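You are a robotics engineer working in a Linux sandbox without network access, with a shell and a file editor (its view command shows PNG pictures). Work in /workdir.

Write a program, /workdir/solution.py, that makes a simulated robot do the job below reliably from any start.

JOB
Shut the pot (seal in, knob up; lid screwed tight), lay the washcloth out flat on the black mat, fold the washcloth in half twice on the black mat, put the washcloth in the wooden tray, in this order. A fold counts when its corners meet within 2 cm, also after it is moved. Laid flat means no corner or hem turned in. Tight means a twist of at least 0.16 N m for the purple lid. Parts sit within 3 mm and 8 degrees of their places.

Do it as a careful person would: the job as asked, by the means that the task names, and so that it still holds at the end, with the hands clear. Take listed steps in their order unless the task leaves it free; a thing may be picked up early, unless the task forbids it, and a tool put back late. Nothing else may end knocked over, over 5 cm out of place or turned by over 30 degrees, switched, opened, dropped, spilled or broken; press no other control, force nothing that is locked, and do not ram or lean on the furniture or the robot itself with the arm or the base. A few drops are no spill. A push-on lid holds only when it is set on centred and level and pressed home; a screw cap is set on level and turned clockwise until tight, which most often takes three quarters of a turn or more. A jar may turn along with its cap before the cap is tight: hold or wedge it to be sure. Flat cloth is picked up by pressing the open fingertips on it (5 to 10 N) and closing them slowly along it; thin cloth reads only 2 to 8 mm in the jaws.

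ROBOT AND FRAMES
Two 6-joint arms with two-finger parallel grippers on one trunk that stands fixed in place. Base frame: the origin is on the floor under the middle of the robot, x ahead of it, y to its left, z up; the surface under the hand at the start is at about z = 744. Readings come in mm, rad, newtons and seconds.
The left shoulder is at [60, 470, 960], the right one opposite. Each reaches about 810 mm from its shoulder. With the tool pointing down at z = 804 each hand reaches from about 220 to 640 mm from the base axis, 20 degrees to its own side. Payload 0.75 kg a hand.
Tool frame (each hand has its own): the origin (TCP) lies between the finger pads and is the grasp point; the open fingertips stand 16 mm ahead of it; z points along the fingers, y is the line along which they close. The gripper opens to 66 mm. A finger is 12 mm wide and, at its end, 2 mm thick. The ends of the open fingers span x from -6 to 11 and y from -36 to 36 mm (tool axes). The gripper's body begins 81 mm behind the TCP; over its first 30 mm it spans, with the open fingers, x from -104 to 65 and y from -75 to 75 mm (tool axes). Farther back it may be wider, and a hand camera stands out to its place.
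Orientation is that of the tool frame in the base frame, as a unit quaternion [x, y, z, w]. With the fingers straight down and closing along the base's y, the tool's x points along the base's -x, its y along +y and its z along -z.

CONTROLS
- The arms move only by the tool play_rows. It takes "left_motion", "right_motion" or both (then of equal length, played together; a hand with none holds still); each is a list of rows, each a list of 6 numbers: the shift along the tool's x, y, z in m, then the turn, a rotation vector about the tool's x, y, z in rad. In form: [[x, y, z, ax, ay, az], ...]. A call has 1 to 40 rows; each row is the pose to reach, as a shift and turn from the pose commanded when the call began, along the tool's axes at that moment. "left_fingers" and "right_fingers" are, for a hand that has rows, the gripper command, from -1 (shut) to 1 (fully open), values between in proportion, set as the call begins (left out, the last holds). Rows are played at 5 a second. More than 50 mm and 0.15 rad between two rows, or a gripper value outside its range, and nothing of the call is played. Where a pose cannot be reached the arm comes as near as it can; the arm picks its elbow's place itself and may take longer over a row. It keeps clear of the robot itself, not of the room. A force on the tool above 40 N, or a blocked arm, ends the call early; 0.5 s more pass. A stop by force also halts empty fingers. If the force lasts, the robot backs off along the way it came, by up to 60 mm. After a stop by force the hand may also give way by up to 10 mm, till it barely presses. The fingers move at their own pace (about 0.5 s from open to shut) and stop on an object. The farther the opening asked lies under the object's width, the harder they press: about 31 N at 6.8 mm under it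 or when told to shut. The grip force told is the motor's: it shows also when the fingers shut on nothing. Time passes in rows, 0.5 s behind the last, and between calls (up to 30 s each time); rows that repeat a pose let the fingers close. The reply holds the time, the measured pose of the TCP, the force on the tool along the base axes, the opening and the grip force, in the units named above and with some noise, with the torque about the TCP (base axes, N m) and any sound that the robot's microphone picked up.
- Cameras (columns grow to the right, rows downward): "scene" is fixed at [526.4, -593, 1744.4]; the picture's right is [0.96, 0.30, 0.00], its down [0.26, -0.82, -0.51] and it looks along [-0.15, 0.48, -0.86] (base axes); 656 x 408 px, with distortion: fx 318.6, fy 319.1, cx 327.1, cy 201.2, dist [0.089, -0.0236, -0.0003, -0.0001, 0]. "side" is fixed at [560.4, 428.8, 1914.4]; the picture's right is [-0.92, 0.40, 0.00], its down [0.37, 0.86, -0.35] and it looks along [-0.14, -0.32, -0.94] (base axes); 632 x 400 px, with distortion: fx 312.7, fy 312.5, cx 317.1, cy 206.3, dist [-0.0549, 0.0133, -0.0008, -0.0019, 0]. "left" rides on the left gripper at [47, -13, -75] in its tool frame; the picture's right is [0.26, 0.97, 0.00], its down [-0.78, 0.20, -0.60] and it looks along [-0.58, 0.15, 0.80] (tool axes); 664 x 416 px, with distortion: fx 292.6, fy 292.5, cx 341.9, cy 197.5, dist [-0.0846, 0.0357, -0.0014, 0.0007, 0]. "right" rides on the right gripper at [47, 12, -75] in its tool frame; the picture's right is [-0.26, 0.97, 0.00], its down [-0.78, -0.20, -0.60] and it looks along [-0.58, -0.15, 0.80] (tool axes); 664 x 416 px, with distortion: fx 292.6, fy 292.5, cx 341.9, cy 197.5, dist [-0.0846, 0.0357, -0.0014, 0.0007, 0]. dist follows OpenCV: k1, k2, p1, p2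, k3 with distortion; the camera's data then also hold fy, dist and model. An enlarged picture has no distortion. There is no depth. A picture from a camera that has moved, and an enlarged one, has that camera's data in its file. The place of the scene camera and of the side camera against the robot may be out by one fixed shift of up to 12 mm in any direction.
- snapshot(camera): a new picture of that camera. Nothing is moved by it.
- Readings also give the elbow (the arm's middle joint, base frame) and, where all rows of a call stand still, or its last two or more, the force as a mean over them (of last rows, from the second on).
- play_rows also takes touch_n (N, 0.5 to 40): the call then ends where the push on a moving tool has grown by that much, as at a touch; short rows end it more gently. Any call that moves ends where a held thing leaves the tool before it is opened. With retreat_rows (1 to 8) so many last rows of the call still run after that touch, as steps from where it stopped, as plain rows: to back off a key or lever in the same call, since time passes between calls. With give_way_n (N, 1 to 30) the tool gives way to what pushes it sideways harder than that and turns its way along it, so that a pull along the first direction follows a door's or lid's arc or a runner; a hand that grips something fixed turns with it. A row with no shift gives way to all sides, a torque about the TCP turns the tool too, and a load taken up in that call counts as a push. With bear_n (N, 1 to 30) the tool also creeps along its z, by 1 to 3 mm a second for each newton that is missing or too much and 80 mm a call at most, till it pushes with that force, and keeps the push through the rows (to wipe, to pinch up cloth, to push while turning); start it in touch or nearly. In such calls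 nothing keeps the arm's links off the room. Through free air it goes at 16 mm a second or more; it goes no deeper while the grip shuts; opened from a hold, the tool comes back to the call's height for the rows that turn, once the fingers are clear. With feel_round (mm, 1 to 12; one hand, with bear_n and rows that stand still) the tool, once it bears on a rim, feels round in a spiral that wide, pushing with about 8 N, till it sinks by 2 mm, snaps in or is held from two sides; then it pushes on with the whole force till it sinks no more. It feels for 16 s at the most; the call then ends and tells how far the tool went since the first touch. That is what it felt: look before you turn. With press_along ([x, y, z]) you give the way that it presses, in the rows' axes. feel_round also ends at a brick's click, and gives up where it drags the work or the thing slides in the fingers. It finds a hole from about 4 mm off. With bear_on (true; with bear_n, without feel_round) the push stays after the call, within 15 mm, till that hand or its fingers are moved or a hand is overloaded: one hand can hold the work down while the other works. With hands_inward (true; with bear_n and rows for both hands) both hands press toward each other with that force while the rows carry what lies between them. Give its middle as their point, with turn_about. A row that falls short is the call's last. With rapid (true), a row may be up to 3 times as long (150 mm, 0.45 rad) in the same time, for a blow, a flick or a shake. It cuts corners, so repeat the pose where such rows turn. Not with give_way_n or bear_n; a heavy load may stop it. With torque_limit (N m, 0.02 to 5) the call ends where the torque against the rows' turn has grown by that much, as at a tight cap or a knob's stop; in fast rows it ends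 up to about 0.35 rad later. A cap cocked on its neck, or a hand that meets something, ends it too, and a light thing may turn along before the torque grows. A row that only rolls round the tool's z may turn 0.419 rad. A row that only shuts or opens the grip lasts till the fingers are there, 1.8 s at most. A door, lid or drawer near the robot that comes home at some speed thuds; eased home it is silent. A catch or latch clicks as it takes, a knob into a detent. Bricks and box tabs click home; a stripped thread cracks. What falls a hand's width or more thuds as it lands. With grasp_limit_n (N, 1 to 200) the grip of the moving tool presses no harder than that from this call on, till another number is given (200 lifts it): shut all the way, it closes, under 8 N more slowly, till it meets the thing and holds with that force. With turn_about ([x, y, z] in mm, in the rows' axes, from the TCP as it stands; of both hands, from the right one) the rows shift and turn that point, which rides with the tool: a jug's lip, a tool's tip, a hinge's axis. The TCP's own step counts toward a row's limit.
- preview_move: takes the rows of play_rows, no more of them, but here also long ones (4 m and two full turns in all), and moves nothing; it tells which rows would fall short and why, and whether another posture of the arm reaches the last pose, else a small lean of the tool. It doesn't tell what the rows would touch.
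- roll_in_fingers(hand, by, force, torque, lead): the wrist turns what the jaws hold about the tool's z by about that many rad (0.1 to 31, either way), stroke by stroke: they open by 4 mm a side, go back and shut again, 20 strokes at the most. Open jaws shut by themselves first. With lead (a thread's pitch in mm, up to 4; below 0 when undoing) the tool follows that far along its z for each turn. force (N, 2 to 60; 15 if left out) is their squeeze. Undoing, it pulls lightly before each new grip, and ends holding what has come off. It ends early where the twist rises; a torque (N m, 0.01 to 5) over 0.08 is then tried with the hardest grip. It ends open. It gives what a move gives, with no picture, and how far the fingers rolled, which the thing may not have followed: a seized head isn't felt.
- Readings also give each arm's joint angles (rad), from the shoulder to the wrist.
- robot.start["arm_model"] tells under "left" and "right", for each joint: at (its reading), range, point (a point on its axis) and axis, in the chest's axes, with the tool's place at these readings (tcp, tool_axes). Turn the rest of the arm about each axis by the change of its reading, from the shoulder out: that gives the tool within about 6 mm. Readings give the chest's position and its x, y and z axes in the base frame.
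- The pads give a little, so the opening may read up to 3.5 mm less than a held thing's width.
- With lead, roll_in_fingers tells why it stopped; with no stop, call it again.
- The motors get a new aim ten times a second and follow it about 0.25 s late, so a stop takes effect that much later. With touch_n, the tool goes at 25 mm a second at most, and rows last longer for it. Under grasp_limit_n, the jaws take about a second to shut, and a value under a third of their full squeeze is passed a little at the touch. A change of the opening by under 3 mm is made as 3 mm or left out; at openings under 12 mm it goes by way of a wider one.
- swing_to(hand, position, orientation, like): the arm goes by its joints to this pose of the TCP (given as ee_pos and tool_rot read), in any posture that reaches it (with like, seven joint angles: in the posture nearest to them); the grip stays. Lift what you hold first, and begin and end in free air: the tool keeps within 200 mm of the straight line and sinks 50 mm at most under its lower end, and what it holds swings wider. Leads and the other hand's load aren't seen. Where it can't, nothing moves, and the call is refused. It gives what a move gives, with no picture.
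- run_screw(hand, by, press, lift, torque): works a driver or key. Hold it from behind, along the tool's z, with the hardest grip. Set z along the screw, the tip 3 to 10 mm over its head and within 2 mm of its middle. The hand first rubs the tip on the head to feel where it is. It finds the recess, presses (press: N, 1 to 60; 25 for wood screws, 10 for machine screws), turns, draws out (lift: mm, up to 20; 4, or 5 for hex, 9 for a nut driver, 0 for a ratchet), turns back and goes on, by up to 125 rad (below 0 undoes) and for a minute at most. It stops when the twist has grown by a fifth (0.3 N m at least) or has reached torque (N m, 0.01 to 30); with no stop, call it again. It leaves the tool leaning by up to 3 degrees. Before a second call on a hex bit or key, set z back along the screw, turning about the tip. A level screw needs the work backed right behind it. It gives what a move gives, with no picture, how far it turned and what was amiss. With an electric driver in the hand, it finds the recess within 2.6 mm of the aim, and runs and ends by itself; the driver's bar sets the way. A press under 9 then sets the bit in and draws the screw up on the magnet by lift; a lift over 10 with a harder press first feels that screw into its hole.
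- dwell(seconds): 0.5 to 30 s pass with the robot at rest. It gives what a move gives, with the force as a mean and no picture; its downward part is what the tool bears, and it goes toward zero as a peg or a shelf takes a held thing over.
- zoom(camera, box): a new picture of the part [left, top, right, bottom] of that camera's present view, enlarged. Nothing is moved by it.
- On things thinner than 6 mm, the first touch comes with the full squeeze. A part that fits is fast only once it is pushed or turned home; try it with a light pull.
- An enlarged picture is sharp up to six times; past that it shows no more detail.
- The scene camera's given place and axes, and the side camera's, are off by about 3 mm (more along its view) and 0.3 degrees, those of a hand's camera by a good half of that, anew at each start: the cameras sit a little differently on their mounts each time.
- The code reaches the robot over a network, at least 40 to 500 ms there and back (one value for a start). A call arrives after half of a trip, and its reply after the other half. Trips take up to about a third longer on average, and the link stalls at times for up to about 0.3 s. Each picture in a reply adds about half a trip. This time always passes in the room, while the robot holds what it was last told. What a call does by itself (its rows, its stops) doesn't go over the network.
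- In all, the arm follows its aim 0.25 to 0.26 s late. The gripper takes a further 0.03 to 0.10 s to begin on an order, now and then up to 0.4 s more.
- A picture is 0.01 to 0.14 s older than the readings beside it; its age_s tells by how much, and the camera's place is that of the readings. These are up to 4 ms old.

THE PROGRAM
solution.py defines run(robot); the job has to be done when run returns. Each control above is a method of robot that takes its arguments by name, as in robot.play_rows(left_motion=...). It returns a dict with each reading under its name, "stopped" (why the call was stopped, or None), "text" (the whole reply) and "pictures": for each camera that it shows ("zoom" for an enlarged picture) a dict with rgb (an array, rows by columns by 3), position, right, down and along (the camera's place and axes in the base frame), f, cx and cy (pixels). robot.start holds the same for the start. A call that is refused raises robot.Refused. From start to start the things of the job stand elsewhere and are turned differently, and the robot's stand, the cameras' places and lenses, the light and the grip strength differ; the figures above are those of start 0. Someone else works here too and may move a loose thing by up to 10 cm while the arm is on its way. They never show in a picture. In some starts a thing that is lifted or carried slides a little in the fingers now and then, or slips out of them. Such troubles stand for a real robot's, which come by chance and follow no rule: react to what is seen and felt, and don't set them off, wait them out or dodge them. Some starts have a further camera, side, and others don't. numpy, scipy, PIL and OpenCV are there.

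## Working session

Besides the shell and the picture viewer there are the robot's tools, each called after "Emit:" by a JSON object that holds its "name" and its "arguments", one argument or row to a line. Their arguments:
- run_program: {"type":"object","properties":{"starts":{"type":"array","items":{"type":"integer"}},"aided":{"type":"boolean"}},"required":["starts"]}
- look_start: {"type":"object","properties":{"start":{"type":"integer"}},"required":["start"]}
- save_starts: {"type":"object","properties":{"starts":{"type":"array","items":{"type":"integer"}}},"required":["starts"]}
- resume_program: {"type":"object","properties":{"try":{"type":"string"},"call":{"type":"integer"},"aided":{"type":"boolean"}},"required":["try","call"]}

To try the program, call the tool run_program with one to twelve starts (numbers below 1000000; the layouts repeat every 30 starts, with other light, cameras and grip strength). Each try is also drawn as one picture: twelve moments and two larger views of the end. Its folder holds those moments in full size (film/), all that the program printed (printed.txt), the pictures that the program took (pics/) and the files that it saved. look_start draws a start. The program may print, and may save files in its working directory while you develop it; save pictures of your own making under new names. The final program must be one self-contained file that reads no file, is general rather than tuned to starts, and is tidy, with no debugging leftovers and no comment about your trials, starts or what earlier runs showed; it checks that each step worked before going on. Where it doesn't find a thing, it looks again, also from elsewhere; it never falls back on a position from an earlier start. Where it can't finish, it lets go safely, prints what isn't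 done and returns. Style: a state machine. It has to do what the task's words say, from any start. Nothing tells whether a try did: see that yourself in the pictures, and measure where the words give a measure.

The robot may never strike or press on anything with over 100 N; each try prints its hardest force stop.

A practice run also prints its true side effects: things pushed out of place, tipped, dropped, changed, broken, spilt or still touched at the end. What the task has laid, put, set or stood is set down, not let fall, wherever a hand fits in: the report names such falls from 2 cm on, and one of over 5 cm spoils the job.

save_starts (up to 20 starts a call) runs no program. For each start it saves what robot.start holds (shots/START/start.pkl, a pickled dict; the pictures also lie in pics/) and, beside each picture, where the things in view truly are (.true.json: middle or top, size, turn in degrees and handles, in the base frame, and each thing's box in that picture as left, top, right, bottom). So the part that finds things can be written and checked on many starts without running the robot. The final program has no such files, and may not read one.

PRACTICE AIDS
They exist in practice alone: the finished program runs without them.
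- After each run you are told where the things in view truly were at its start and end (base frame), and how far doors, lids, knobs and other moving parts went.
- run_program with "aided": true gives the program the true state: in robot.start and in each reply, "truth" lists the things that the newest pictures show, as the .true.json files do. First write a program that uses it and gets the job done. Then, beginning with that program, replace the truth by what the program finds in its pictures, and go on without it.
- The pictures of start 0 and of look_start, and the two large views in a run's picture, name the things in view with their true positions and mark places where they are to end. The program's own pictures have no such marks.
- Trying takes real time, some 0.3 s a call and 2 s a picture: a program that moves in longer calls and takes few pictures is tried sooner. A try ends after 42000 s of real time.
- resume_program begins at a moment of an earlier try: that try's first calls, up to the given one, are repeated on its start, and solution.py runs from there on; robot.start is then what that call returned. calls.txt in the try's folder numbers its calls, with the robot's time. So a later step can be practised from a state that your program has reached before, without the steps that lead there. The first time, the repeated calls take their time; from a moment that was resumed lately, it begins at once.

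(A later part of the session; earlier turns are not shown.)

```bash
cd /workdir && cat src/75_cloth.py
```

```text
class ClothWork:
    """Spreads, folds and stows the cloth."""

    LEFTWARDS = np.pi / 2
    NEARER, RIGHTWARDS = np.array([-1.0, 0.0]), np.array([0.0, -1.0])
    # Held by its hem this far from a corner, the cloth hangs with the opposite corner lowest.
    HANG_BY = 78
    # The hands aim this far beyond the lower half's corner, since the corner that they hold falls short of them.
    OVERLAP = np.array([10.5, 0.0])
    # How far apart the corners of a fold may lie, and those of its lower half before the upper one is laid on them.
    FOLD_TOLERANCE, TAIL_TOLERANCE = 20.0, 14.7
    # How high over the mat the topmost of these corners may stand.
    HIGHEST_TIP = 15.5
    # The folded cloth is taken this far from the middle of its second fold, where the first one ties its layers.
    TOWARDS_SPINE = 35.0

    def __init__(self, rig, mat, pot):
        self.rig, self.mat, self.pot = rig, mat, pot
        self.hands = Hands(rig)
        self.left, self.right = self.hands.both
        self.lead, self.helper = self.hands.both
        self.view = self.sheet = self.hem = self.tail = self.tail_place = self.tray = None
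        self.hanging, self.misses, self.leeway = 0.0, 0, 0.0
        self.tried = []

    def see(self, cameras, centre, half, z=CLOTH_Z):
        """The cloth round centre, as these cameras show it from where they are."""
        plan = Plan(centre, half, 1.0 if np.max(half) < 160 else 1.5)
        box = at_height(plan.xy[::10, ::10].reshape(-1, 2), z)
        view = ClothView(plan, [self.rig.look_at(camera, box) for camera in cameras], z)
        log_cloth(self.rig)  # DEV
        return view

    def watch(self, hands, centre, half, z=CLOTH_Z):
        """The cloth round centre, seen from above by these hands and by the scene camera."""
        arms = [hand.arm for hand in hands]
        self.rig.move({arm: [lifted(arm, 860), halfway(arm, lifted(arm, 860), watch_pose(arm, centre)),
                             watch_pose(arm, centre)] for arm in arms},
                      speed=200, rest=2, openings={arm: FULL_OPENING for arm in arms})
        view = self.see([arm.name for arm in arms] + ["scene"], centre, half, z)
        if not view.found:
            raise Trouble("the cloth is not where it was")
        return view

    def locate(self):
        """Where the cloth lies, roughly."""
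        park(self.rig)
        scene = self.rig.look("scene")
        self.mat = find_mat(scene) or self.mat
        plan = Plan(self.mat.place([30, 0]), [280, 620], 3)
        view = ClothView(plan, [scene])
        for arm, side in ((self.rig.left, 380), (self.rig.right, -380), (self.rig.left, 0)):
            if not view.found:
                self.rig.move({arm: watch_pose(arm, self.mat.place([0, side]))}, speed=200, rest=2)
                view = ClothView(plan, [self.rig.look(arm.name)])
        if not view.found:
            raise Trouble("the cloth was not found")
        return view.middle

    def look(self, centre=None, half=260):
        centre = self.locate() if centre is None else centre
        hands = [hand for hand in self.hands.both if hand.arm.side * centre[1] > -200]
        self.view = self.watch(hands, centre, half)
        self.sheet = Sheet(self.view)

    def outside_tray(self, places):
        """How far the farthest of these places lies beyond the edge of the tray's floor."""
        return np.inf if self.tray is None else (np.abs(self.tray.local(places)) - TRAY_HALF).max()

    def floor(self, spot):
        """The height of what the cloth lies on at this spot, over the mat's."""
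        if self.outside_tray(spot.place) < 0:
            return TRAY_FLOOR_Z - MAT_Z
        on_mat = any(self.mat.holds(spot.place + depth * spot.inward, -3) for depth in (-8, Hand.SCOOP_DEPTH))
        return 0.0 if on_mat else TABLE_Z - MAT_Z

    def has_room(self, spot):
        """Whether fingers at this spot keep clear of the pot and of the tray's walls."""
        return not -24 < self.outside_tray(spot.place) < TRAY_WALL + 28 and length(spot.place - self.pot[:2]) > 75

    def look_closely(self, spots, plan, z=CLOTH_Z):
        """Brings each hand over its spot, as plan(hand, spot) tells; returns the spots as they show from there."""
        self.hands.hover({hand: plan(hand, spot) for hand, spot in spots.items()})
        seen = {}
        for hand, spot in spots.items():
            view = self.see([hand.arm.name], spot.place + 20 * spot.inward, 80, z)
            seen[hand] = spot.seen_in(view) if view.found else None
            if seen[hand] is None:
                raise Trouble("from close by the cloth does not look as it did")
            log("  close look", hand.arm.name, spot.place, seen[hand].place - spot.place, "err", corner_error(self.rig, seen[hand].place))  # DEV
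        return seen

    def take(self, spots, plan, z=CLOTH_Z, thickness=0.3):
        """Pinches each hand's spot as plan(hand, spot) tells, till the jaws hold this thickness.

        Returns the spots as they showed from close by."""
        spots, empty = dict(spots), list(spots)
        for self.misses in range(3):
            spots.update(self.look_closely({hand: spots[hand] for hand in empty}, plan, z))
            self.hands.pinch({hand: plan(hand, spots[hand]) for hand in empty})
            empty = [hand for hand in empty if hand.arm.opening <= thickness]
            if not empty:
                self.misses = 0
                return spots
            self.hands.release(empty)
        self.misses = 0
        raise Trouble("the fingers got no hold of the cloth")

    def take_tip(self, hand, corner, way):
        """Scoops a corner by as little as will hold, since a deep scoop may double its tip over."""
        def plan(hand, corner):
            depth = (Hand.TIP_DEPTH, Hand.FULL_DEPTH, Hand.FULL_DEPTH + 7)[self.misses]
            return hand.plan_scoop(corner.tip, self.floor(corner), (way,), depth)

        return self.take({hand: corner}, plan)[hand]

    def edges(self):
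        """Places to pick the cloth up by, and the hands that may do it; best is a hem beside a corner."""
        view, choices = self.view, []
        for corner in view.true_corners:
            for way, run in zip((1, -1), corner.hems):
                if run >= 54:
                    distance = min(run - 12, self.HANG_BY)
                    edge = Edge(corner.view, corner.index + way * distance // 2)
                    choices.append((400 + 50 * corner.score + distance, edge))
        for index in range(0, len(view.outline), 8):
            beside = view.along(index, np.arange(-24, 25, 4))
            if view.clear[index] and all(length(corner.place - beside[6]) > 50 for corner in view.corners):
                choices.append((length(beside[6] - view.middle) - 12 * fit_line(beside)[2], Edge(view, index)))
        return [(edge, self.hands.both) for _, edge in sorted(choices, key=lambda choice: -choice[0])]

    def turning_edges(self):
        """Places and hands that will turn a spread cloth over, since a creased tip lies down on the other face.

        Best is the soundest hem: it comes to lie farthest, and then on top of the folds."""
        sheet = self.sheet
        hems = [(self.left, sheet.far_left, sheet.near_left), (self.left, sheet.near_left, sheet.near_right),
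                (self.right, sheet.far_right, sheet.near_right)] if self.lies_spread else []
        return [(corner.beside(corner.leg_along(other.place - corner.place), self.HANG_BY), [hand])
                for hand, corner, other in sorted(hems, key=lambda hem: max(map(sheet.flaws.get, hem[1:])))]

    def pick_up(self):
        """Takes the cloth by an edge, with the hand that leans least for it, and lifts it clear."""
        def plan(hand, edge):
            return hand.plan_scoop(edge, self.floor(edge), depth=Hand.FULL_DEPTH + 4 * self.misses)

        for edge, hands in self.turning_edges() + self.edges():
            pinches = {hand: plan(hand, edge) for hand in hands}
            leans = {hand: length(pinch.stance[4:]) for hand, pinch in pinches.items() if pinch is not None}
            if leans and self.has_room(edge) and all(length(edge.place - place) > 30 for place in self.tried[-2:]):
                break
        else:
            raise Trouble("the cloth is out of reach")
        self.tried.append(edge.place)
        self.lead, self.helper = self.hands.both[::1 if min(leans, key=leans.get) is self.left else -1]
        park(self.rig, [self.helper.arm])
        self.take({self.lead: edge}, plan)
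        self.hands.carry([self.hands.raised([self.lead], 60),
                          {self.lead: stance(self.view.middle, 400, self.lead.stance[3])}], 180)

    def trail(self):
        """Lets the cloth hang and drags it over the mat, so that its lowest corner trails flat before the other hand.

        Returns whether it hung long enough to be stretched between that corner and the hand."""
        hand, eye, side = self.lead, self.helper.arm, self.lead.arm.side
        x, y = self.mat.centre
        place = np.array([x - 110, y / 2 + side * 60])
        self.hands.carry([{hand: stance(place, 450, hand.arm.azimuth(place))}], 180)
        viewpoint = aim_pose(eye, eye.shoulder + [230, side * 40, -10], hand.place - 260 * UP)
        self.rig.move({eye: viewpoint}, speed=200, rest=2)
        self.hanging = hanging = hanging_length(self.rig.look(eye.name), hand.place)
        log("HANG", hand.arm.name, self.hanging, hang_truth(self.rig, hand.place))  # DEV
        if hanging < 120:
            raise Trouble("the cloth does not hang from the hand")
        park(self.rig, [eye])
        self.tail_place = np.array([np.clip(x - 140, 350, 420), np.clip(-side * 60, y - 110, y + 110)])
        way = heading(side * np.arcsin(min((170 + side * (y - self.tail_place[1])) / 360, 0.7)))

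        def dragged(distance, z):
            return {hand: stance(self.tail_place + distance * way, z, hand.stance[3])}

        self.hands.carry([dragged(-130, hanging + 30)], 180, rest=3)
        self.hands.carry([dragged(10, hanging - 45), dragged(hanging - 50, 90), dragged(hanging - 10, 20)])
        return hanging > 285

    def stretch(self):
        """Takes the trailing corner too and drags the cloth sideways on, so that a neighbouring corner trails."""
        head, hands = self.lead.place[:2], self.hands
        view = self.watch([self.helper], 0.8 * self.tail_place + 0.2 * head, 190)
        farthest = np.linalg.norm(view.outline - head, axis=1).max()
        ends = [corner for corner in view.likely_corners(unit(self.tail_place - head))
                if length(corner.place - head) > farthest - 20]
        if not ends:
            raise Trouble("no corner trails")
        self.tail = self.take_tip(self.helper, ends[0], self.lead.arm.side)
        span = self.left.stance[:2] - self.right.stance[:2]
        width, turned = max(length(span), self.hanging - 20), self.LEFTWARDS - bearing(span)
        yaws = {self.lead: self.lead.stance[3] + turned, self.helper: self.helper.stance[3]}
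        x, y = np.clip(self.mat.centre[0] - 220, 265, 330), self.mat.centre[1] - 5

        def dragged(distance, z):
            return {hand: stance([x + distance, y + hand.arm.side * width / 2], z, yaw) for hand, yaw in yaws.items()}

        hands.carry([hands.raised(yaws, 180), dragged(0, 280)], rest=4)
        hands.carry([dragged(120, 185), dragged(300, 70), dragged(340, 20)])
        hands.release([self.lead])

    def take_neighbour(self):
        """Takes the corner that now trails; the stripes tell which hem joins it to the one that is held."""
        def cost(corner):
            behind, aside = corner.place - held
            return behind - corner.score * (165 - 0.4 * abs(aside)) + 20 * isinstance(corner, SheetCorner)

        held, side = self.helper.place[:2], self.lead.arm.side
        view = self.watch([self.lead], held + [-170, side * 150], 200)
        corners = [corner for corner in view.likely_corners(self.NEARER) if 190 < length(corner.place - held) < 310
                   and (corner.legs @ unit(held - corner.place)).max() > 0.75]
        if not corners:
            raise Trouble("no second corner trails")
        corner = self.take_tip(self.lead, min(corners, key=cost), -side)
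        leg = corner.leg_along(held - corner.place)
        tail_leg = self.tail.striped if leg == corner.striped else 1 - self.tail.striped
        self.hem = Hem({self.lead: corner, self.helper: self.tail},
                       {self.lead: corner.legs[leg], self.helper: self.tail.legs[tail_leg]})

    def take_hem(self):
        """Takes the spread cloth by both ends of its near hem."""
        corners = {self.left: self.sheet.near_left, self.right: self.sheet.near_right}
        lean_apart = max(CLOTH_SIDE - 8 - self.sheet.sides[1], 0.0) / 160

        def leg(hand, corner):
            return corner.leg_along(hand.arm.side * self.RIGHTWARDS)

        def plan(hand, corner):
            return hand.plan_scoop(corner.beside(leg(hand, corner)), 0.0, (-hand.arm.side,),
                                   Hand.SCOOP_DEPTH + 3 * self.misses, pitch=lean_apart)

        corners = self.take(corners, plan)
        self.hem = Hem(corners, {hand: corner.legs[leg(hand, corner)] for hand, corner in corners.items()})

    @property
    def flat_place(self):
        """Where the middle of the open cloth is to lie: on the mat, and within both hands' reach."""
        return np.maximum(self.mat.centre - 45, [470, 0])

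    def lay(self):
        """Lets the cloth hang by its hem and draws it flat over the mat, towards the robot."""
        hem, (x, y) = self.hem, self.flat_place
        near = x - CLOTH_SIDE / 2 + Hand.SCOOP_DEPTH
        far = min(near + 370, 735, self.left.arm.walls[0] - 60)

        def at(x, z, flips=Hem.HANGING):
            return hem.stances(np.array([x, y]), z, self.LEFTWARDS, flips)

        self.hands.carry([self.hands.raised(self.hands.both, 120), at(x, 310), at(far, 320)], rest=5)
        show_hands(self.rig, "hem", 200)  # DEV
        self.hands.carry([at(far - 10, 280), at(far - 80, 235), at(near + 50, 55, hem.trailing()),
                          at(near, 8, hem.trailing())], 130)
        self.hands.lay_corners(self.hands.both, self.NEARER, 5)
        self.look(self.flat_place, 210)

    def smooth(self, corner, other):
        """Strokes the hem out to this corner, while the second hand holds it down near the other one."""
        hand, holder = self.hands.both[::1 if corner.place[1] > other.place[1] else -1]
        outward = unit(corner.place - other.place)
        inward = across(outward) * np.sign(across(outward) @ corner.inward)
        stroke = hand.plan_stroke(corner.place + 8 * inward - 65 * outward, 1.5, 77 * outward, 3.0)
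        hold = holder.plan_stroke(other.place + 25 * inward + 45 * outward, 1.5, -0.1 * outward, 9.0)
        self.hands.stroke({hand: stroke, holder: hold})

    def groom(self):
        """Strokes a spread cloth flat: unrolls tips that are turned in, smooths the hems and draws out their slack."""
< truncated lines 273-281 >
..._TIP or slack > (6 if corner.place[0] < sheet.middle[0] else 16):
                    self.smooth(corner, other)
        tugs = {}
        for hand, near, far in zip(hands.both, (sheet.near_left, sheet.near_right), (sheet.far_left, sheet.far_right)):
            slack, way = CLOTH_SIDE - length(near.place - far.place), unit(near.place - far.place)
            if slack > 10:
                tugs[hand] = hand.plan_stroke(near.place + 16 * near.inward - 5 * way, 1.5, (slack + 4) * way, 3.0)
        if tugs:
            hands.stroke(tugs)
        self.look(self.flat_place, 210)

    @property
    def lies_spread(self):
        """Whether the cloth lies open on the mat, square to the robot and within both hands' reach."""
        sheet = self.sheet
        return (sheet.measures(CLOTH_SIDE, CLOTH_SIDE, 36, 15, 20) and sheet.share > 0.9 and abs(sheet.turn) < 0.3
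                and self.lies_on_mat and length(sheet.middle - self.flat_place) < 75)

    def lies_flat(self, groomed, lays):
        """Whether no corner or hem is turned in. What outlasts grooming and several lays is taken for a crease."""
        sheet, waves, creases = self.sheet, np.clip(lays - 2, 0, 5), groomed * np.clip(lays - 5, 0, 11)
        share, slack = (0.955 - 0.006 * waves, 18 + waves) if groomed else (0.97, 11)
        return (self.lies_spread and sheet.share > share and sheet.sides.min() > CLOTH_SIDE - slack
                and sheet.flaw < RAISED_TIP + creases)

    @property
    def lies_on_mat(self):
        return all(self.mat.holds(place, -4) for place in self.sheet.places)

    @property
    def lies_halved(self):
        sheet, leeway, gaps = self.sheet, self.leeway, np.array([12, 16, 16, 12])
        return (sheet.measures(CLOTH_SIDE / 2, CLOTH_SIDE, 18 + leeway, 10 + leeway, gaps + leeway)
                and abs(sheet.turn) < 0.3 and sheet.far_flaw < TURNED_TIP + 4 + leeway)

    @property
    def lies_quartered(self):
        """Whether it is a neat square. Where one half falls short of the other, the side with the four hems grows."""
        leeway = self.leeway
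        return self.sheet.measures(CLOTH_SIDE / 2, CLOTH_SIDE / 2, np.array([15, 30, 15, 17]) + 3 * leeway,
                                   np.array([20, 12, 13, 13]) + leeway, np.array([14, 20, 14, 14]) + leeway)

    def lay_fold(self, end, way):
        """Lifts the ridge that both hands hold, so that the halves hang together, and draws them along way to end."""
        hands, run = self.hands, 195
        span = self.left.stance[:2] - self.right.stance[:2]
        turned = wrap(bearing(way) - np.pi / 2 - bearing(span), np.pi)
        half = length(span) / 2 * heading(bearing(span) + turned)
        first = {hand: hand.stance for hand in hands.both}

        def at(back, z):
            return {hand: stance(end - back * way + hand.arm.side * half, z, start[3] + turned, start[4:])
                    for hand, start in first.items()}

        hands.carry([hands.raised(first, 60), hands.raised(first, 175), at(run, 175)], 120, rest=4)
        show_hands(self.rig, "hang", 130); rel(self.rig, "hang")  # DEV
        hands.carry([at(run - 10, 135), at(run - 60, 98), at(45, 42), at(0, 14)], 100, rest=2)
        hands.release(hands.both)

    def fold_once(self):
        """Pinches up the middle of both side hems and lays the fold towards the robot."""
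        sheet = self.sheet
        rel(self.rig, "flat")  # DEV
        spots = {self.left: Spot.between(sheet.far_left, sheet.near_left),
                 self.right: Spot.between(sheet.near_right, sheet.far_right)}
        self.take({hand: Spot(spot.place + 2.5 * self.NEARER, spot.inward) for hand, spot in spots.items()},
                  Hand.plan_ridge)
        end = np.array([max(self.mat.centre[0] - 185, 330), self.mat.centre[1] - 55])
        self.lay_fold(end, self.NEARER)
        self.look(end - 60 * self.NEARER, [140, 210])
        rel(self.rig, "fold1")  # DEV
        if fail_once("fold1"): raise Trouble("test")  # DEV
        if not (self.lies_halved and self.lies_on_mat):
            raise Trouble("the first fold is not neat")

    def stagger(self):
        """Slides the strip's upper layer a little to the right: it will have the longer way round the second fold."""
        sheet, hand = self.sheet, self.right
        along = unit(sheet.far_right.place - sheet.far_left.place)
        place = sheet.far_left.place + 90 * along - 25 * across(along)
        self.hands.stroke({hand: hand.plan_stroke(place, 3.0, 14 * along, 3.0)})
        self.rig.move({hand.arm: hand.arm.pose.shifted(np.array([-60, -140, 40]))})
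        rel(self.rig, "staggered")  # DEV

    def take_end(self):
        """Takes the strip's left end by both corners; returns where its open corner lay."""
        far, near, z = self.left, self.right, CLOTH_Z + CLOTH_THICKNESS

        def plan(hand, corner):
            if hand is far:
                return hand.plan_scoop(corner.beside(corner.leg_along(self.NEARER)), 0.0, (1,))
            spot = corner.beside(corner.leg_along(self.RIGHTWARDS), 16 + 6 * self.misses)
            return hand.plan_scoop(spot, 0.0, (1,), 16 + 2 * self.misses, 1.3)

        open_corner = self.look_closely({far: self.sheet.far_left}, plan, z)[far].place
        self.rig.move({far.arm: within_reach(far.arm, far.arm.pose.shifted(np.array([35, 45, 20])))})
        closed_corner = self.take({near: self.sheet.near_left}, plan, z)[near].place
        span = open_corner - closed_corner
        self.hands.slip_under(far, near, Rectangle(closed_corner, bearing(span)), length(span))
        return Rectangle(open_corner, bearing(span))

    def fold_twice(self):
        """Lets the strip hang by its left end, trails its tail over the mat, and brings that end back on top of it.

        The strip is turned a little on the way, so that the new fold comes to face the tray."""
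        hands, far, near = self.hands, self.left, self.right
        rel(self.rig, "start")  # DEV
        self.stagger()
        start = self.take_end()
        rel(self.rig, "pinched")  # DEV
        first = {hand: hand.stance for hand in hands.both}

        def at(end, back, z, lean=0.45, out=0.0):
            """The held end, this far back from where end has its open corner."""
            rises = {far: 0.0, near: np.interp(z, [60, 160], [0, -12])}
            leans = {far: np.array([0.0, -lean]), near: np.array([0.3, 0.45])}
            return {hand: stance(end.place(start.local(held[:2]) + [out, -back]), z + rises[hand],
                                 held[3] + end.yaw - start.yaw, leans[hand] @ end.axes) for hand, held in first.items()}

        x, y = self.mat.centre - [99, 105]
        folded = Rectangle([max(x, 400), max(y, -20, (x - 475) / 2)], 0.25)
        tail, notch = Rectangle(folded.place([CLOTH_SIDE / 4, CLOTH_SIDE / 4]), folded.yaw), 0.0
        hands.carry([at(start, 30, 130), at(tail, -105, 305)], 130, rest=5)
        rel(self.rig, "hang"); show_hands(self.rig, "hang", 130)  # DEV
        hands.carry([at(tail, -95, 272), at(tail, -25, 228), at(tail, 150, 160)], 110, rest=2)
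        hands.carry([at(tail, 130, 138), at(tail, 85, 108, out=10)], 100, rest=2)
        rel(self.rig, "tail")  # DEV
        glimpse = self.find_tail(tail, 75)
        tail, notch = glimpse or (tail, notch)
        for back, z in ((75, 98), (52, 82)):
            hands.carry([at(tail, back, z, out=18)], 80, rest=2)
            dump('own', np.hstack([self.rig.look(n).rgb for n in (LEFT, RIGHT)]))  # DEV
            seen = self.find_tail(tail, 75 if glimpse is None else 35)
            if seen is not None:
                tail, notch = seen
                break
        if notch > self.TAIL_TOLERANCE + self.leeway:
            raise Trouble("the corners of the strip's tail do not meet")
        tail = Rectangle(tail.place(self.OVERLAP), tail.yaw)
        hands.carry([at(tail, 45, 62), at(tail, 15, 31, 0.65), at(tail, 0, 18, 0.8)], 80, rest=2)
        rel(self.rig, "placed")  # DEV
        hands.release([near], 20)
        hands.slip_out(far, tail.axes[1])
        self.look(tail.place([-CLOTH_SIDE / 4, -CLOTH_SIDE / 4]), 150)
        rel(self.rig, "fold2"); corner_shots(self, (LEFT, RIGHT), CLOTH_Z + 4)  # DEV
        if fail_once("fold2"): raise Trouble("test")  # DEV
        if not (self.lies_quartered and self.lies_on_mat):
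            raise Trouble("the second fold is not neat")
        if self.tip_height() > self.HIGHEST_TIP + self.leeway:
            raise Trouble("a corner of the folded cloth stands up")

    def tip_height(self):
        """How high the folded cloth's open corner stands, from how far it seems to reach in a low look across it."""
        arm, tip, high = self.rig.right, self.sheet.far_left.place, self.rig.right.pose
        eyes = (tip - back * heading(arm.azimuth(tip) + aside) for back in (170, 200, 230) for aside in (0, 0.2, 0.4))
        poses = (aim_pose(arm, at_height(eye, MAT_Z + 80), at_height(tip, MAT_Z)) for eye in eyes)
        low = next(filter(arm.reaches, poses), high)
        path = [halfway(arm, high, low), low.shifted(30 * UP)]
        self.rig.move({arm: path + [low]}, rest=2)
        eye = (arm.pose @ arm.true_mount()).p
        way = unit(tip - eye[:2])
        low_view = self.see([RIGHT], tip + 50 * way, 130, MAT_Z)
        self.rig.move({arm: path[::-1] + [high]}, rest=1)
        if not low_view.found:
            raise Trouble("the cloth is not where it was")
        seeming, real = (((view.outline - eye[:2]) @ way).max() for view in (low_view, self.view))
        log("LOW", (eye[2] - MAT_Z) * (1 - real / seeming), "eye", eye)  # DEV
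        return (eye[2] - MAT_Z) * (1 - real / seeming)

    def find_tail(self, tail, within):
        """The open corner of the strip's tail, midway between the tips of its layers, and how far these lie apart.

        The left hand looks from under the end that it holds; None if no corner shows within this distance of tail."""
        view = self.see([LEFT], tail.place([-15, -15]), 110, CLOTH_Z + CLOTH_THICKNESS)
        outward = unit(tail.axes.sum(axis=0))
        corners = [corner for corner in view.corners
                   if length(corner.place - tail.centre) < within and corner.inward @ outward < -0.75]
        if not corners:
            log("TAIL not seen")  # DEV
            return None
        rough = max(corners, key=lambda corner: corner.place @ outward)
        hem, edge = (fit_line(view.along(rough.index, run))[1] for run in (np.arange(18, 44, 2), -np.arange(18, 70, 2)))
        yaw = tail.yaw + np.clip(wrap(bearing(across(edge) - 0.5 * hem) - tail.yaw), -0.15, 0.15)
        near = view.along(rough.index, np.arange(-36, 37, 2))
        outer, inner = (near[np.argmax(near @ heading(yaw + slant))] for slant in (0.3, np.pi / 2 - 0.3))
        log("TAIL off plan", tail.local((outer + inner) / 2), "turn", np.degrees(wrap(np.array([bearing(across(edge)), bearing(-hem)]) - tail.yaw)), "notch", inner - outer, "at", (outer + inner) / 2)  # DEV
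        return Rectangle((outer + inner) / 2, yaw), length(outer - inner)

    def find_tray(self):
        pictures = [self.rig.look("scene")]
        if self.right.pinch is None:
            arm = self.rig.right
            self.rig.move({arm: watch_pose(arm, self.mat.place([20, -380]))}, speed=200, rest=2)
            pictures.append(self.rig.look(arm.name))
        return find_tray(pictures, self.mat)

    def follow_tray(self):
        tray = self.find_tray()
        if tray is not None and length(tray.centre - self.tray.centre) > 20:
            self.tray = tray

    def take_fold(self):
        """Scoops the second fold. The left hand draws the top layer taut, so that the fold stands up."""
        def plan(hand, spot):
            pinch = hand.plan_scoop(spot, 0.0, (-1,), 16 + 3 * self.misses, 2, margin=9)
            if pinch is not None:
                pinch.press, pinch.follow = 3.5, 9.0
            return pinch

        spot = Spot.between(self.sheet.near_right, self.sheet.far_right)
        spot.place = spot.place + self.TOWARDS_SPINE * across(spot.inward)
        corner = Rectangle(self.sheet.far_left.place, bearing(spot.inward) - self.LEFTWARDS)
        landing = stance(corner.place([-60, -35]), 5.0, corner.yaw, [0.2, -0.55] @ corner.axes)
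        try:
            self.hands.land({self.left: Pinch(landing, 0.0, spot.inward, 10 * spot.inward, 3.0)})
            rel(self.rig, "pulled"); log("  pull", (self.left.arm.pose.p + self.left.arm.pose.R @ lowest_nip(0.2) - MAT_Z * UP - landing[:3]), self.left.arm.force)  # DEV
            return self.take({self.right: spot}, plan, CLOTH_Z + 3, 2.3)[self.right]
        finally:
            self.hands.lift([self.left])
            park(self.rig, [self.rig.left])

    def stow(self):
        """Takes the cloth by its second fold and draws it, low, over the rim and into the tray.

        At the end the hand leans back, which rolls the layers even again."""
        hand, hands = self.right, self.hands
        self.tray = self.find_tray()
        if self.tray is None:
            raise Trouble("the tray was not found")
        spot = self.take_fold()
        rel(self.rig, "clamped")  # DEV
        first = hand.stance

        def at(back, z, lean=0.0):
            tray = self.tray
            along = np.clip(tray.local(first[:2])[0] + self.TOWARDS_SPINE, -45, 45) - self.TOWARDS_SPINE
            return {hand: stance(tray.place([along, back + 7 - CLOTH_SIDE / 4]), z, tray.yaw, lean * tray.axes[1])}

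        hands.carry([{hand: first + np.r_[-out * spot.inward, z, 0, 0, 0]} for out, z in ((5, 15), (40, 42))], 80)
        self.follow_tray()
        hands.carry([at(205, 66), at(130, 66)], 90)
        self.follow_tray()
        hands.carry([at(90, 56), at(35, 35, 0.4), at(0, 12, 0.58)], 90, rest=2)
        rel(self.rig, "in tray")  # DEV
        hands.release([hand], 24)

    def look_into_tray(self):
        """Checks that the cloth lies in the tray, and that its top layer's tip has not slid off the others'."""
        self.view = self.watch([self.right], self.tray.centre, 190, TRAY_FLOOR_Z + 4)
        self.sheet = sheet = Sheet(self.view)
        rel(self.rig, "stowed"); corner_shots(self, (RIGHT,), TRAY_FLOOR_Z + 6)  # DEV
        view = self.see([RIGHT], sheet.middle, 125, TRAY_FLOOR_Z + 6)
        self.tray = self.find_tray() or self.tray
        if not view.found or self.outside_tray(sheet.places) > 8:
            raise Trouble("the cloth does not lie within the tray")
        yaw = bearing(sheet.near_left.place - sheet.near_right.place) - self.LEFTWARDS
        tips = Rectangle(view.outline[np.argmax(view.outline @ heading(yaw + 1.15))], yaw)
        slip = tips.centre - view.top_tip(tips)
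        log("SLIP", tips.axes @ slip, "yaw", np.degrees(yaw))  # DEV
        if fail_once("stow"): raise Trouble("test")  # DEV
        if not self.lies_quartered or length(slip) > self.FOLD_TOLERANCE + self.leeway:
            raise Trouble("the folds have come apart")
```

```bash
cd /workdir && cat src/90_main.py; for s in 1013 1022 1023 1017; do echo == $s; ls runs/258_start$s | head; cat runs/258_start$s/printed.txt | tail -30; done
```

```text
class Job:
    """The state machine. Each state does one step, checks it and returns the next state."""

    STEPS = ("shut the pot", "lay the washcloth flat", "fold the washcloth twice", "put the washcloth in the tray")
    # For each state: how often it may be entered, and the state to go on with after trouble in it.
    STATES = {
        "survey": (3, "survey"),
        "look_into_pot": (14, "look_into_pot"),
        "insert_seal": (5, "look_into_pot"),
        "press_seal": (10, "look_into_pot"),
        "centre_seal": (4, "look_into_pot"),
        "set_lid_on": (8, "look_at_lid"),
        "look_at_lid": (20, "set_lid_on"),
        "turn_lid": (12, "look_at_lid"),
        "find_cloth": (40, "find_cloth"),
        "judge_cloth": (120, "find_cloth"),
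        "groom": (50, "find_cloth"),
        "take_hem": (24, "find_cloth"),
        "trail": (30, "find_cloth"),
        "stretch": (24, "find_cloth"),
        "lay": (24, "find_cloth"),
        "fold_once": (10, "find_cloth"),
        "fold_twice": (10, "find_cloth"),
        "stow": (10, "find_cloth"),
        "look_into_tray": (10, "find_cloth"),
    }

    def __init__(self, robot):
        self.rig = Rig(robot)
        self.pot = self.cloth = None
        self.entered = dict.fromkeys(self.STATES, 0)
        self.steps_done = 0
        self.seal_is_out = True
        self.lid_turned = 0.0
        self.hem_was_taken = False
        self.grooms = 0

    def run(self, state="survey"):
        while state is not None and self.entered[state] < self.STATES[state][0]:
            enter_state(self, state)  # DEV
            self.entered[state] += 1
            try:
                state = getattr(self, state)()
            except SETBACKS as trouble:
                print(f"{state}: {trouble}")
                note_trouble(self, state, trouble)  # DEV
                self.let_go()
                state = self.STATES[state][1]
        self.let_go(withdraw=True)
        left = self.STEPS[self.steps_done:]
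        print("Not done: " + "; ".join(left) if left else "Done.")

    def let_go(self, withdraw=False):
        """Sets down what the hands hold, and with withdraw takes them clear of the table."""
        try:
            if self.cloth is not None:
                self.cloth.hands.set_down(self.cloth.mat)
            elif self.pot is not None:
                self.pot.put_back()
            if withdraw:
                park(self.rig)
        except SETBACKS as trouble:
            print(f"letting go: {trouble}")

    def survey(self):
        rig = self.rig
        mat = find_mat(rig.first["scene"])
        if mat is None:
            park(rig)
            mat = find_mat(rig.look("scene"))
        if mat is None:
            raise Trouble("the mat was not found")
        note_mat(rig, mat)  # DEV
        if not calibrate_arms(rig, mat):
            raise Trouble("the hands' cameras do not agree on the mat")
        park(rig)
        walls = table_ends([rig.first["scene"], rig.look("scene")], mat) + [5, 22]
        log("walls", walls - mat.centre)  # DEV
        for arm in rig.arms:
            arm.walls = walls
        self.pot = PotWork(rig, mat)
        if PARAMS.get("skip_pot"): return skip_pot(self)  # DEV
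        return "look_into_pot"

    def look_into_pot(self):
        return "insert_seal" if self.pot.find_open_pot() or self.seal_is_out else "press_seal"

    def insert_seal(self):
        self.seal_is_out = False
        self.pot.insert_seal()
        return "look_into_pot"

    def press_seal(self):
        """A seal that is not home is pressed again crosswise, and if that does not help it is centred anew."""
        presses = self.entered["press_seal"]
        depth = self.pot.press_seal(presses - 1)
        self.seal_is_out = depth > 7.5
        if not self.seal_is_out and depth > 2.5:
            return "set_lid_on"
        if self.seal_is_out or presses % 3:
            raise Trouble("the seal is not home")
        return "centre_seal"

    def centre_seal(self):
        self.pot.find_open_pot()
        self.pot.centre_seal(self.entered["centre_seal"])
        return "look_into_pot"

    def set_lid_on(self):
        self.pot.find_pot(POT)
        self.lid_turned = 0.0
        self.pot.set_lid_on()
        return "look_at_lid"

    def look_at_lid(self):
        self.pot.find_pot(CAPPED_POT)
        return "turn_lid"

    def turn_lid(self):
        turned, resisted = self.pot.turn_lid()
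        self.lid_turned += turned
        if not resisted or self.lid_turned < 1.5 * np.pi:
            return "look_at_lid"
        self.steps_done = 1
        self.cloth = ClothWork(self.rig, self.pot.mat, self.pot.hover(CAPPED_POT, self.pot.pot))
        return "find_cloth"

    def find_cloth(self):
        self.steps_done = 1
        self.cloth.look()
        return "judge_cloth"

    def judge_cloth(self):
        """Picks the least that will get the cloth flat: stroking it, laying it again by its hem, or starting afresh."""
        cloth = self.cloth
        if cloth.lies_flat(self.grooms > 0, self.entered["lay"]):
            self.steps_done = 2
            return "fold_once"
        if cloth.lies_spread and self.grooms < 2:
            return "groom"
        if cloth.lies_spread and cloth.sheet.flaw < RAISED_TIP and not self.hem_was_taken:
            return "take_hem"
        return "trail"

    def groom(self):
        self.grooms += 1
        self.cloth.groom()
        return "judge_cloth"

    def take_hem(self):
        self.hem_was_taken = True
        self.cloth.take_hem()
        return "lay"

    def trail(self):
        self.hem_was_taken = False
        self.cloth.pick_up()
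        if self.cloth.trail():
            return "stretch"
        self.let_go()
        return "find_cloth"

    def stretch(self):
        self.cloth.stretch()
        self.cloth.take_neighbour()
        return "lay"

    def lay(self):
        self.grooms = 0
        self.cloth.lay()
        return "judge_cloth"

    def fold_once(self):
        """Every folding leaves creases, so a later one is judged a little less strictly."""
        self.cloth.leeway = np.clip(self.entered["fold_once"] - 3, 0, 4)
        self.cloth.fold_once()
        return "fold_twice"

    def fold_twice(self):
        self.cloth.fold_twice()
        self.steps_done = 3
        return "stow"

    def stow(self):
        self.cloth.stow()
        return "look_into_tray"

    def look_into_tray(self):
        self.cloth.look_into_tray()
        self.steps_done = 4
        return None


def run(robot):
    return dev_run(robot)  # DEV
    Job(robot).run()
== 1013
calls.txt
film
film.png
pics
printed.txt
solution.py
set_lid_on: the lid does not sit level on the neck
look_at_lid: the capped pot was not found within reach
set_lid_on: the pot was not found within reach
Done.
== 1022
calls.txt
film
film.png
pics
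printed.txt
solution.py
fold_twice: a corner of the folded cloth stands up
Done.
== 1023
calls.txt
film
film.png
pics
printed.txt
solution.py
Done.
== 1017
calls.txt
film
film.png
pics
printed.txt
solution.py
fold_twice: the corners of the strip's tail do not meet
fold_twice: the corners of the strip's tail do not meet
fold_twice: the corners of the strip's tail do not meet
stow: the fingers got no hold of the cloth
fold_twice: a corner of the folded cloth stands up
Done.
```

```bash
cd /workdir && for s in $(seq 1012 1023); do echo == $s $(tail -1 runs/258_start$s/calls.txt | cut -c1-80); cat runs/258_start$s/printed.txt | sort | uniq -c | sort -rn | head -12; done; nproc
```

```text
== 1012 1589 3265.9 s play_rows
      3 fold_once: the first fold is not neat
      2 fold_twice: the corners of the strip's tail do not meet
      1 stretch: the fingers got no hold of the cloth
      1 stretch: the cloth is out of reach
      1 lay: the cloth slipped or the hand was stopped
      1 fold_twice: a corner of the folded cloth stands up
      1 Done.
== 1013 346 637.2 s play_rows
      1 set_lid_on: the pot was not found within reach
      1 set_lid_on: the lid does not sit level on the neck
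      1 look_at_lid: the capped pot was not found within reach
      1 Done.
== 1014 556 1115.1 s play_rows
      2 fold_twice: the corners of the strip's tail do not meet
      1 trail: from close by the cloth does not look as it did
      1 Done.
== 1015 1516 3733.7 s play_rows
      3 fold_twice: the corners of the strip's tail do not meet
      2 lay: the cloth slipped or the hand was stopped
      1 trail: the fingers got no hold of the cloth
      1 stretch: the cloth slipped or the hand was stopped
      1 fold_twice: a corner of the folded cloth stands up
      1 fold_once: the first fold is not neat
      1 Done.
== 1016 282 514.3 s play_rows
      1 Done.
== 1017 1334 2795.4 s play_rows
      3 fold_twice: the corners of the strip's tail do not meet
      1 stow: the fingers got no hold of the cloth
      1 fold_twice: a corner of the folded cloth stands up
      1 Done.
== 1018 343 654.4 s play_rows
      1 lay: the cloth slipped or the hand was stopped
      1 Done.
== 1019 250 487.2 s play_rows
      1 Done.
== 1020 240 443.5 s play_rows
      1 Done.
== 1021 290 525.4 s play_rows
      1 insert_seal: the seal did not get to the pot
      1 Done.
== 1022 396 706.6 s play_rows
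      1 fold_twice: a corner of the folded cloth stands up
      1 Done.
== 1023 339 641.6 s play_rows
      1 Done.
2
```

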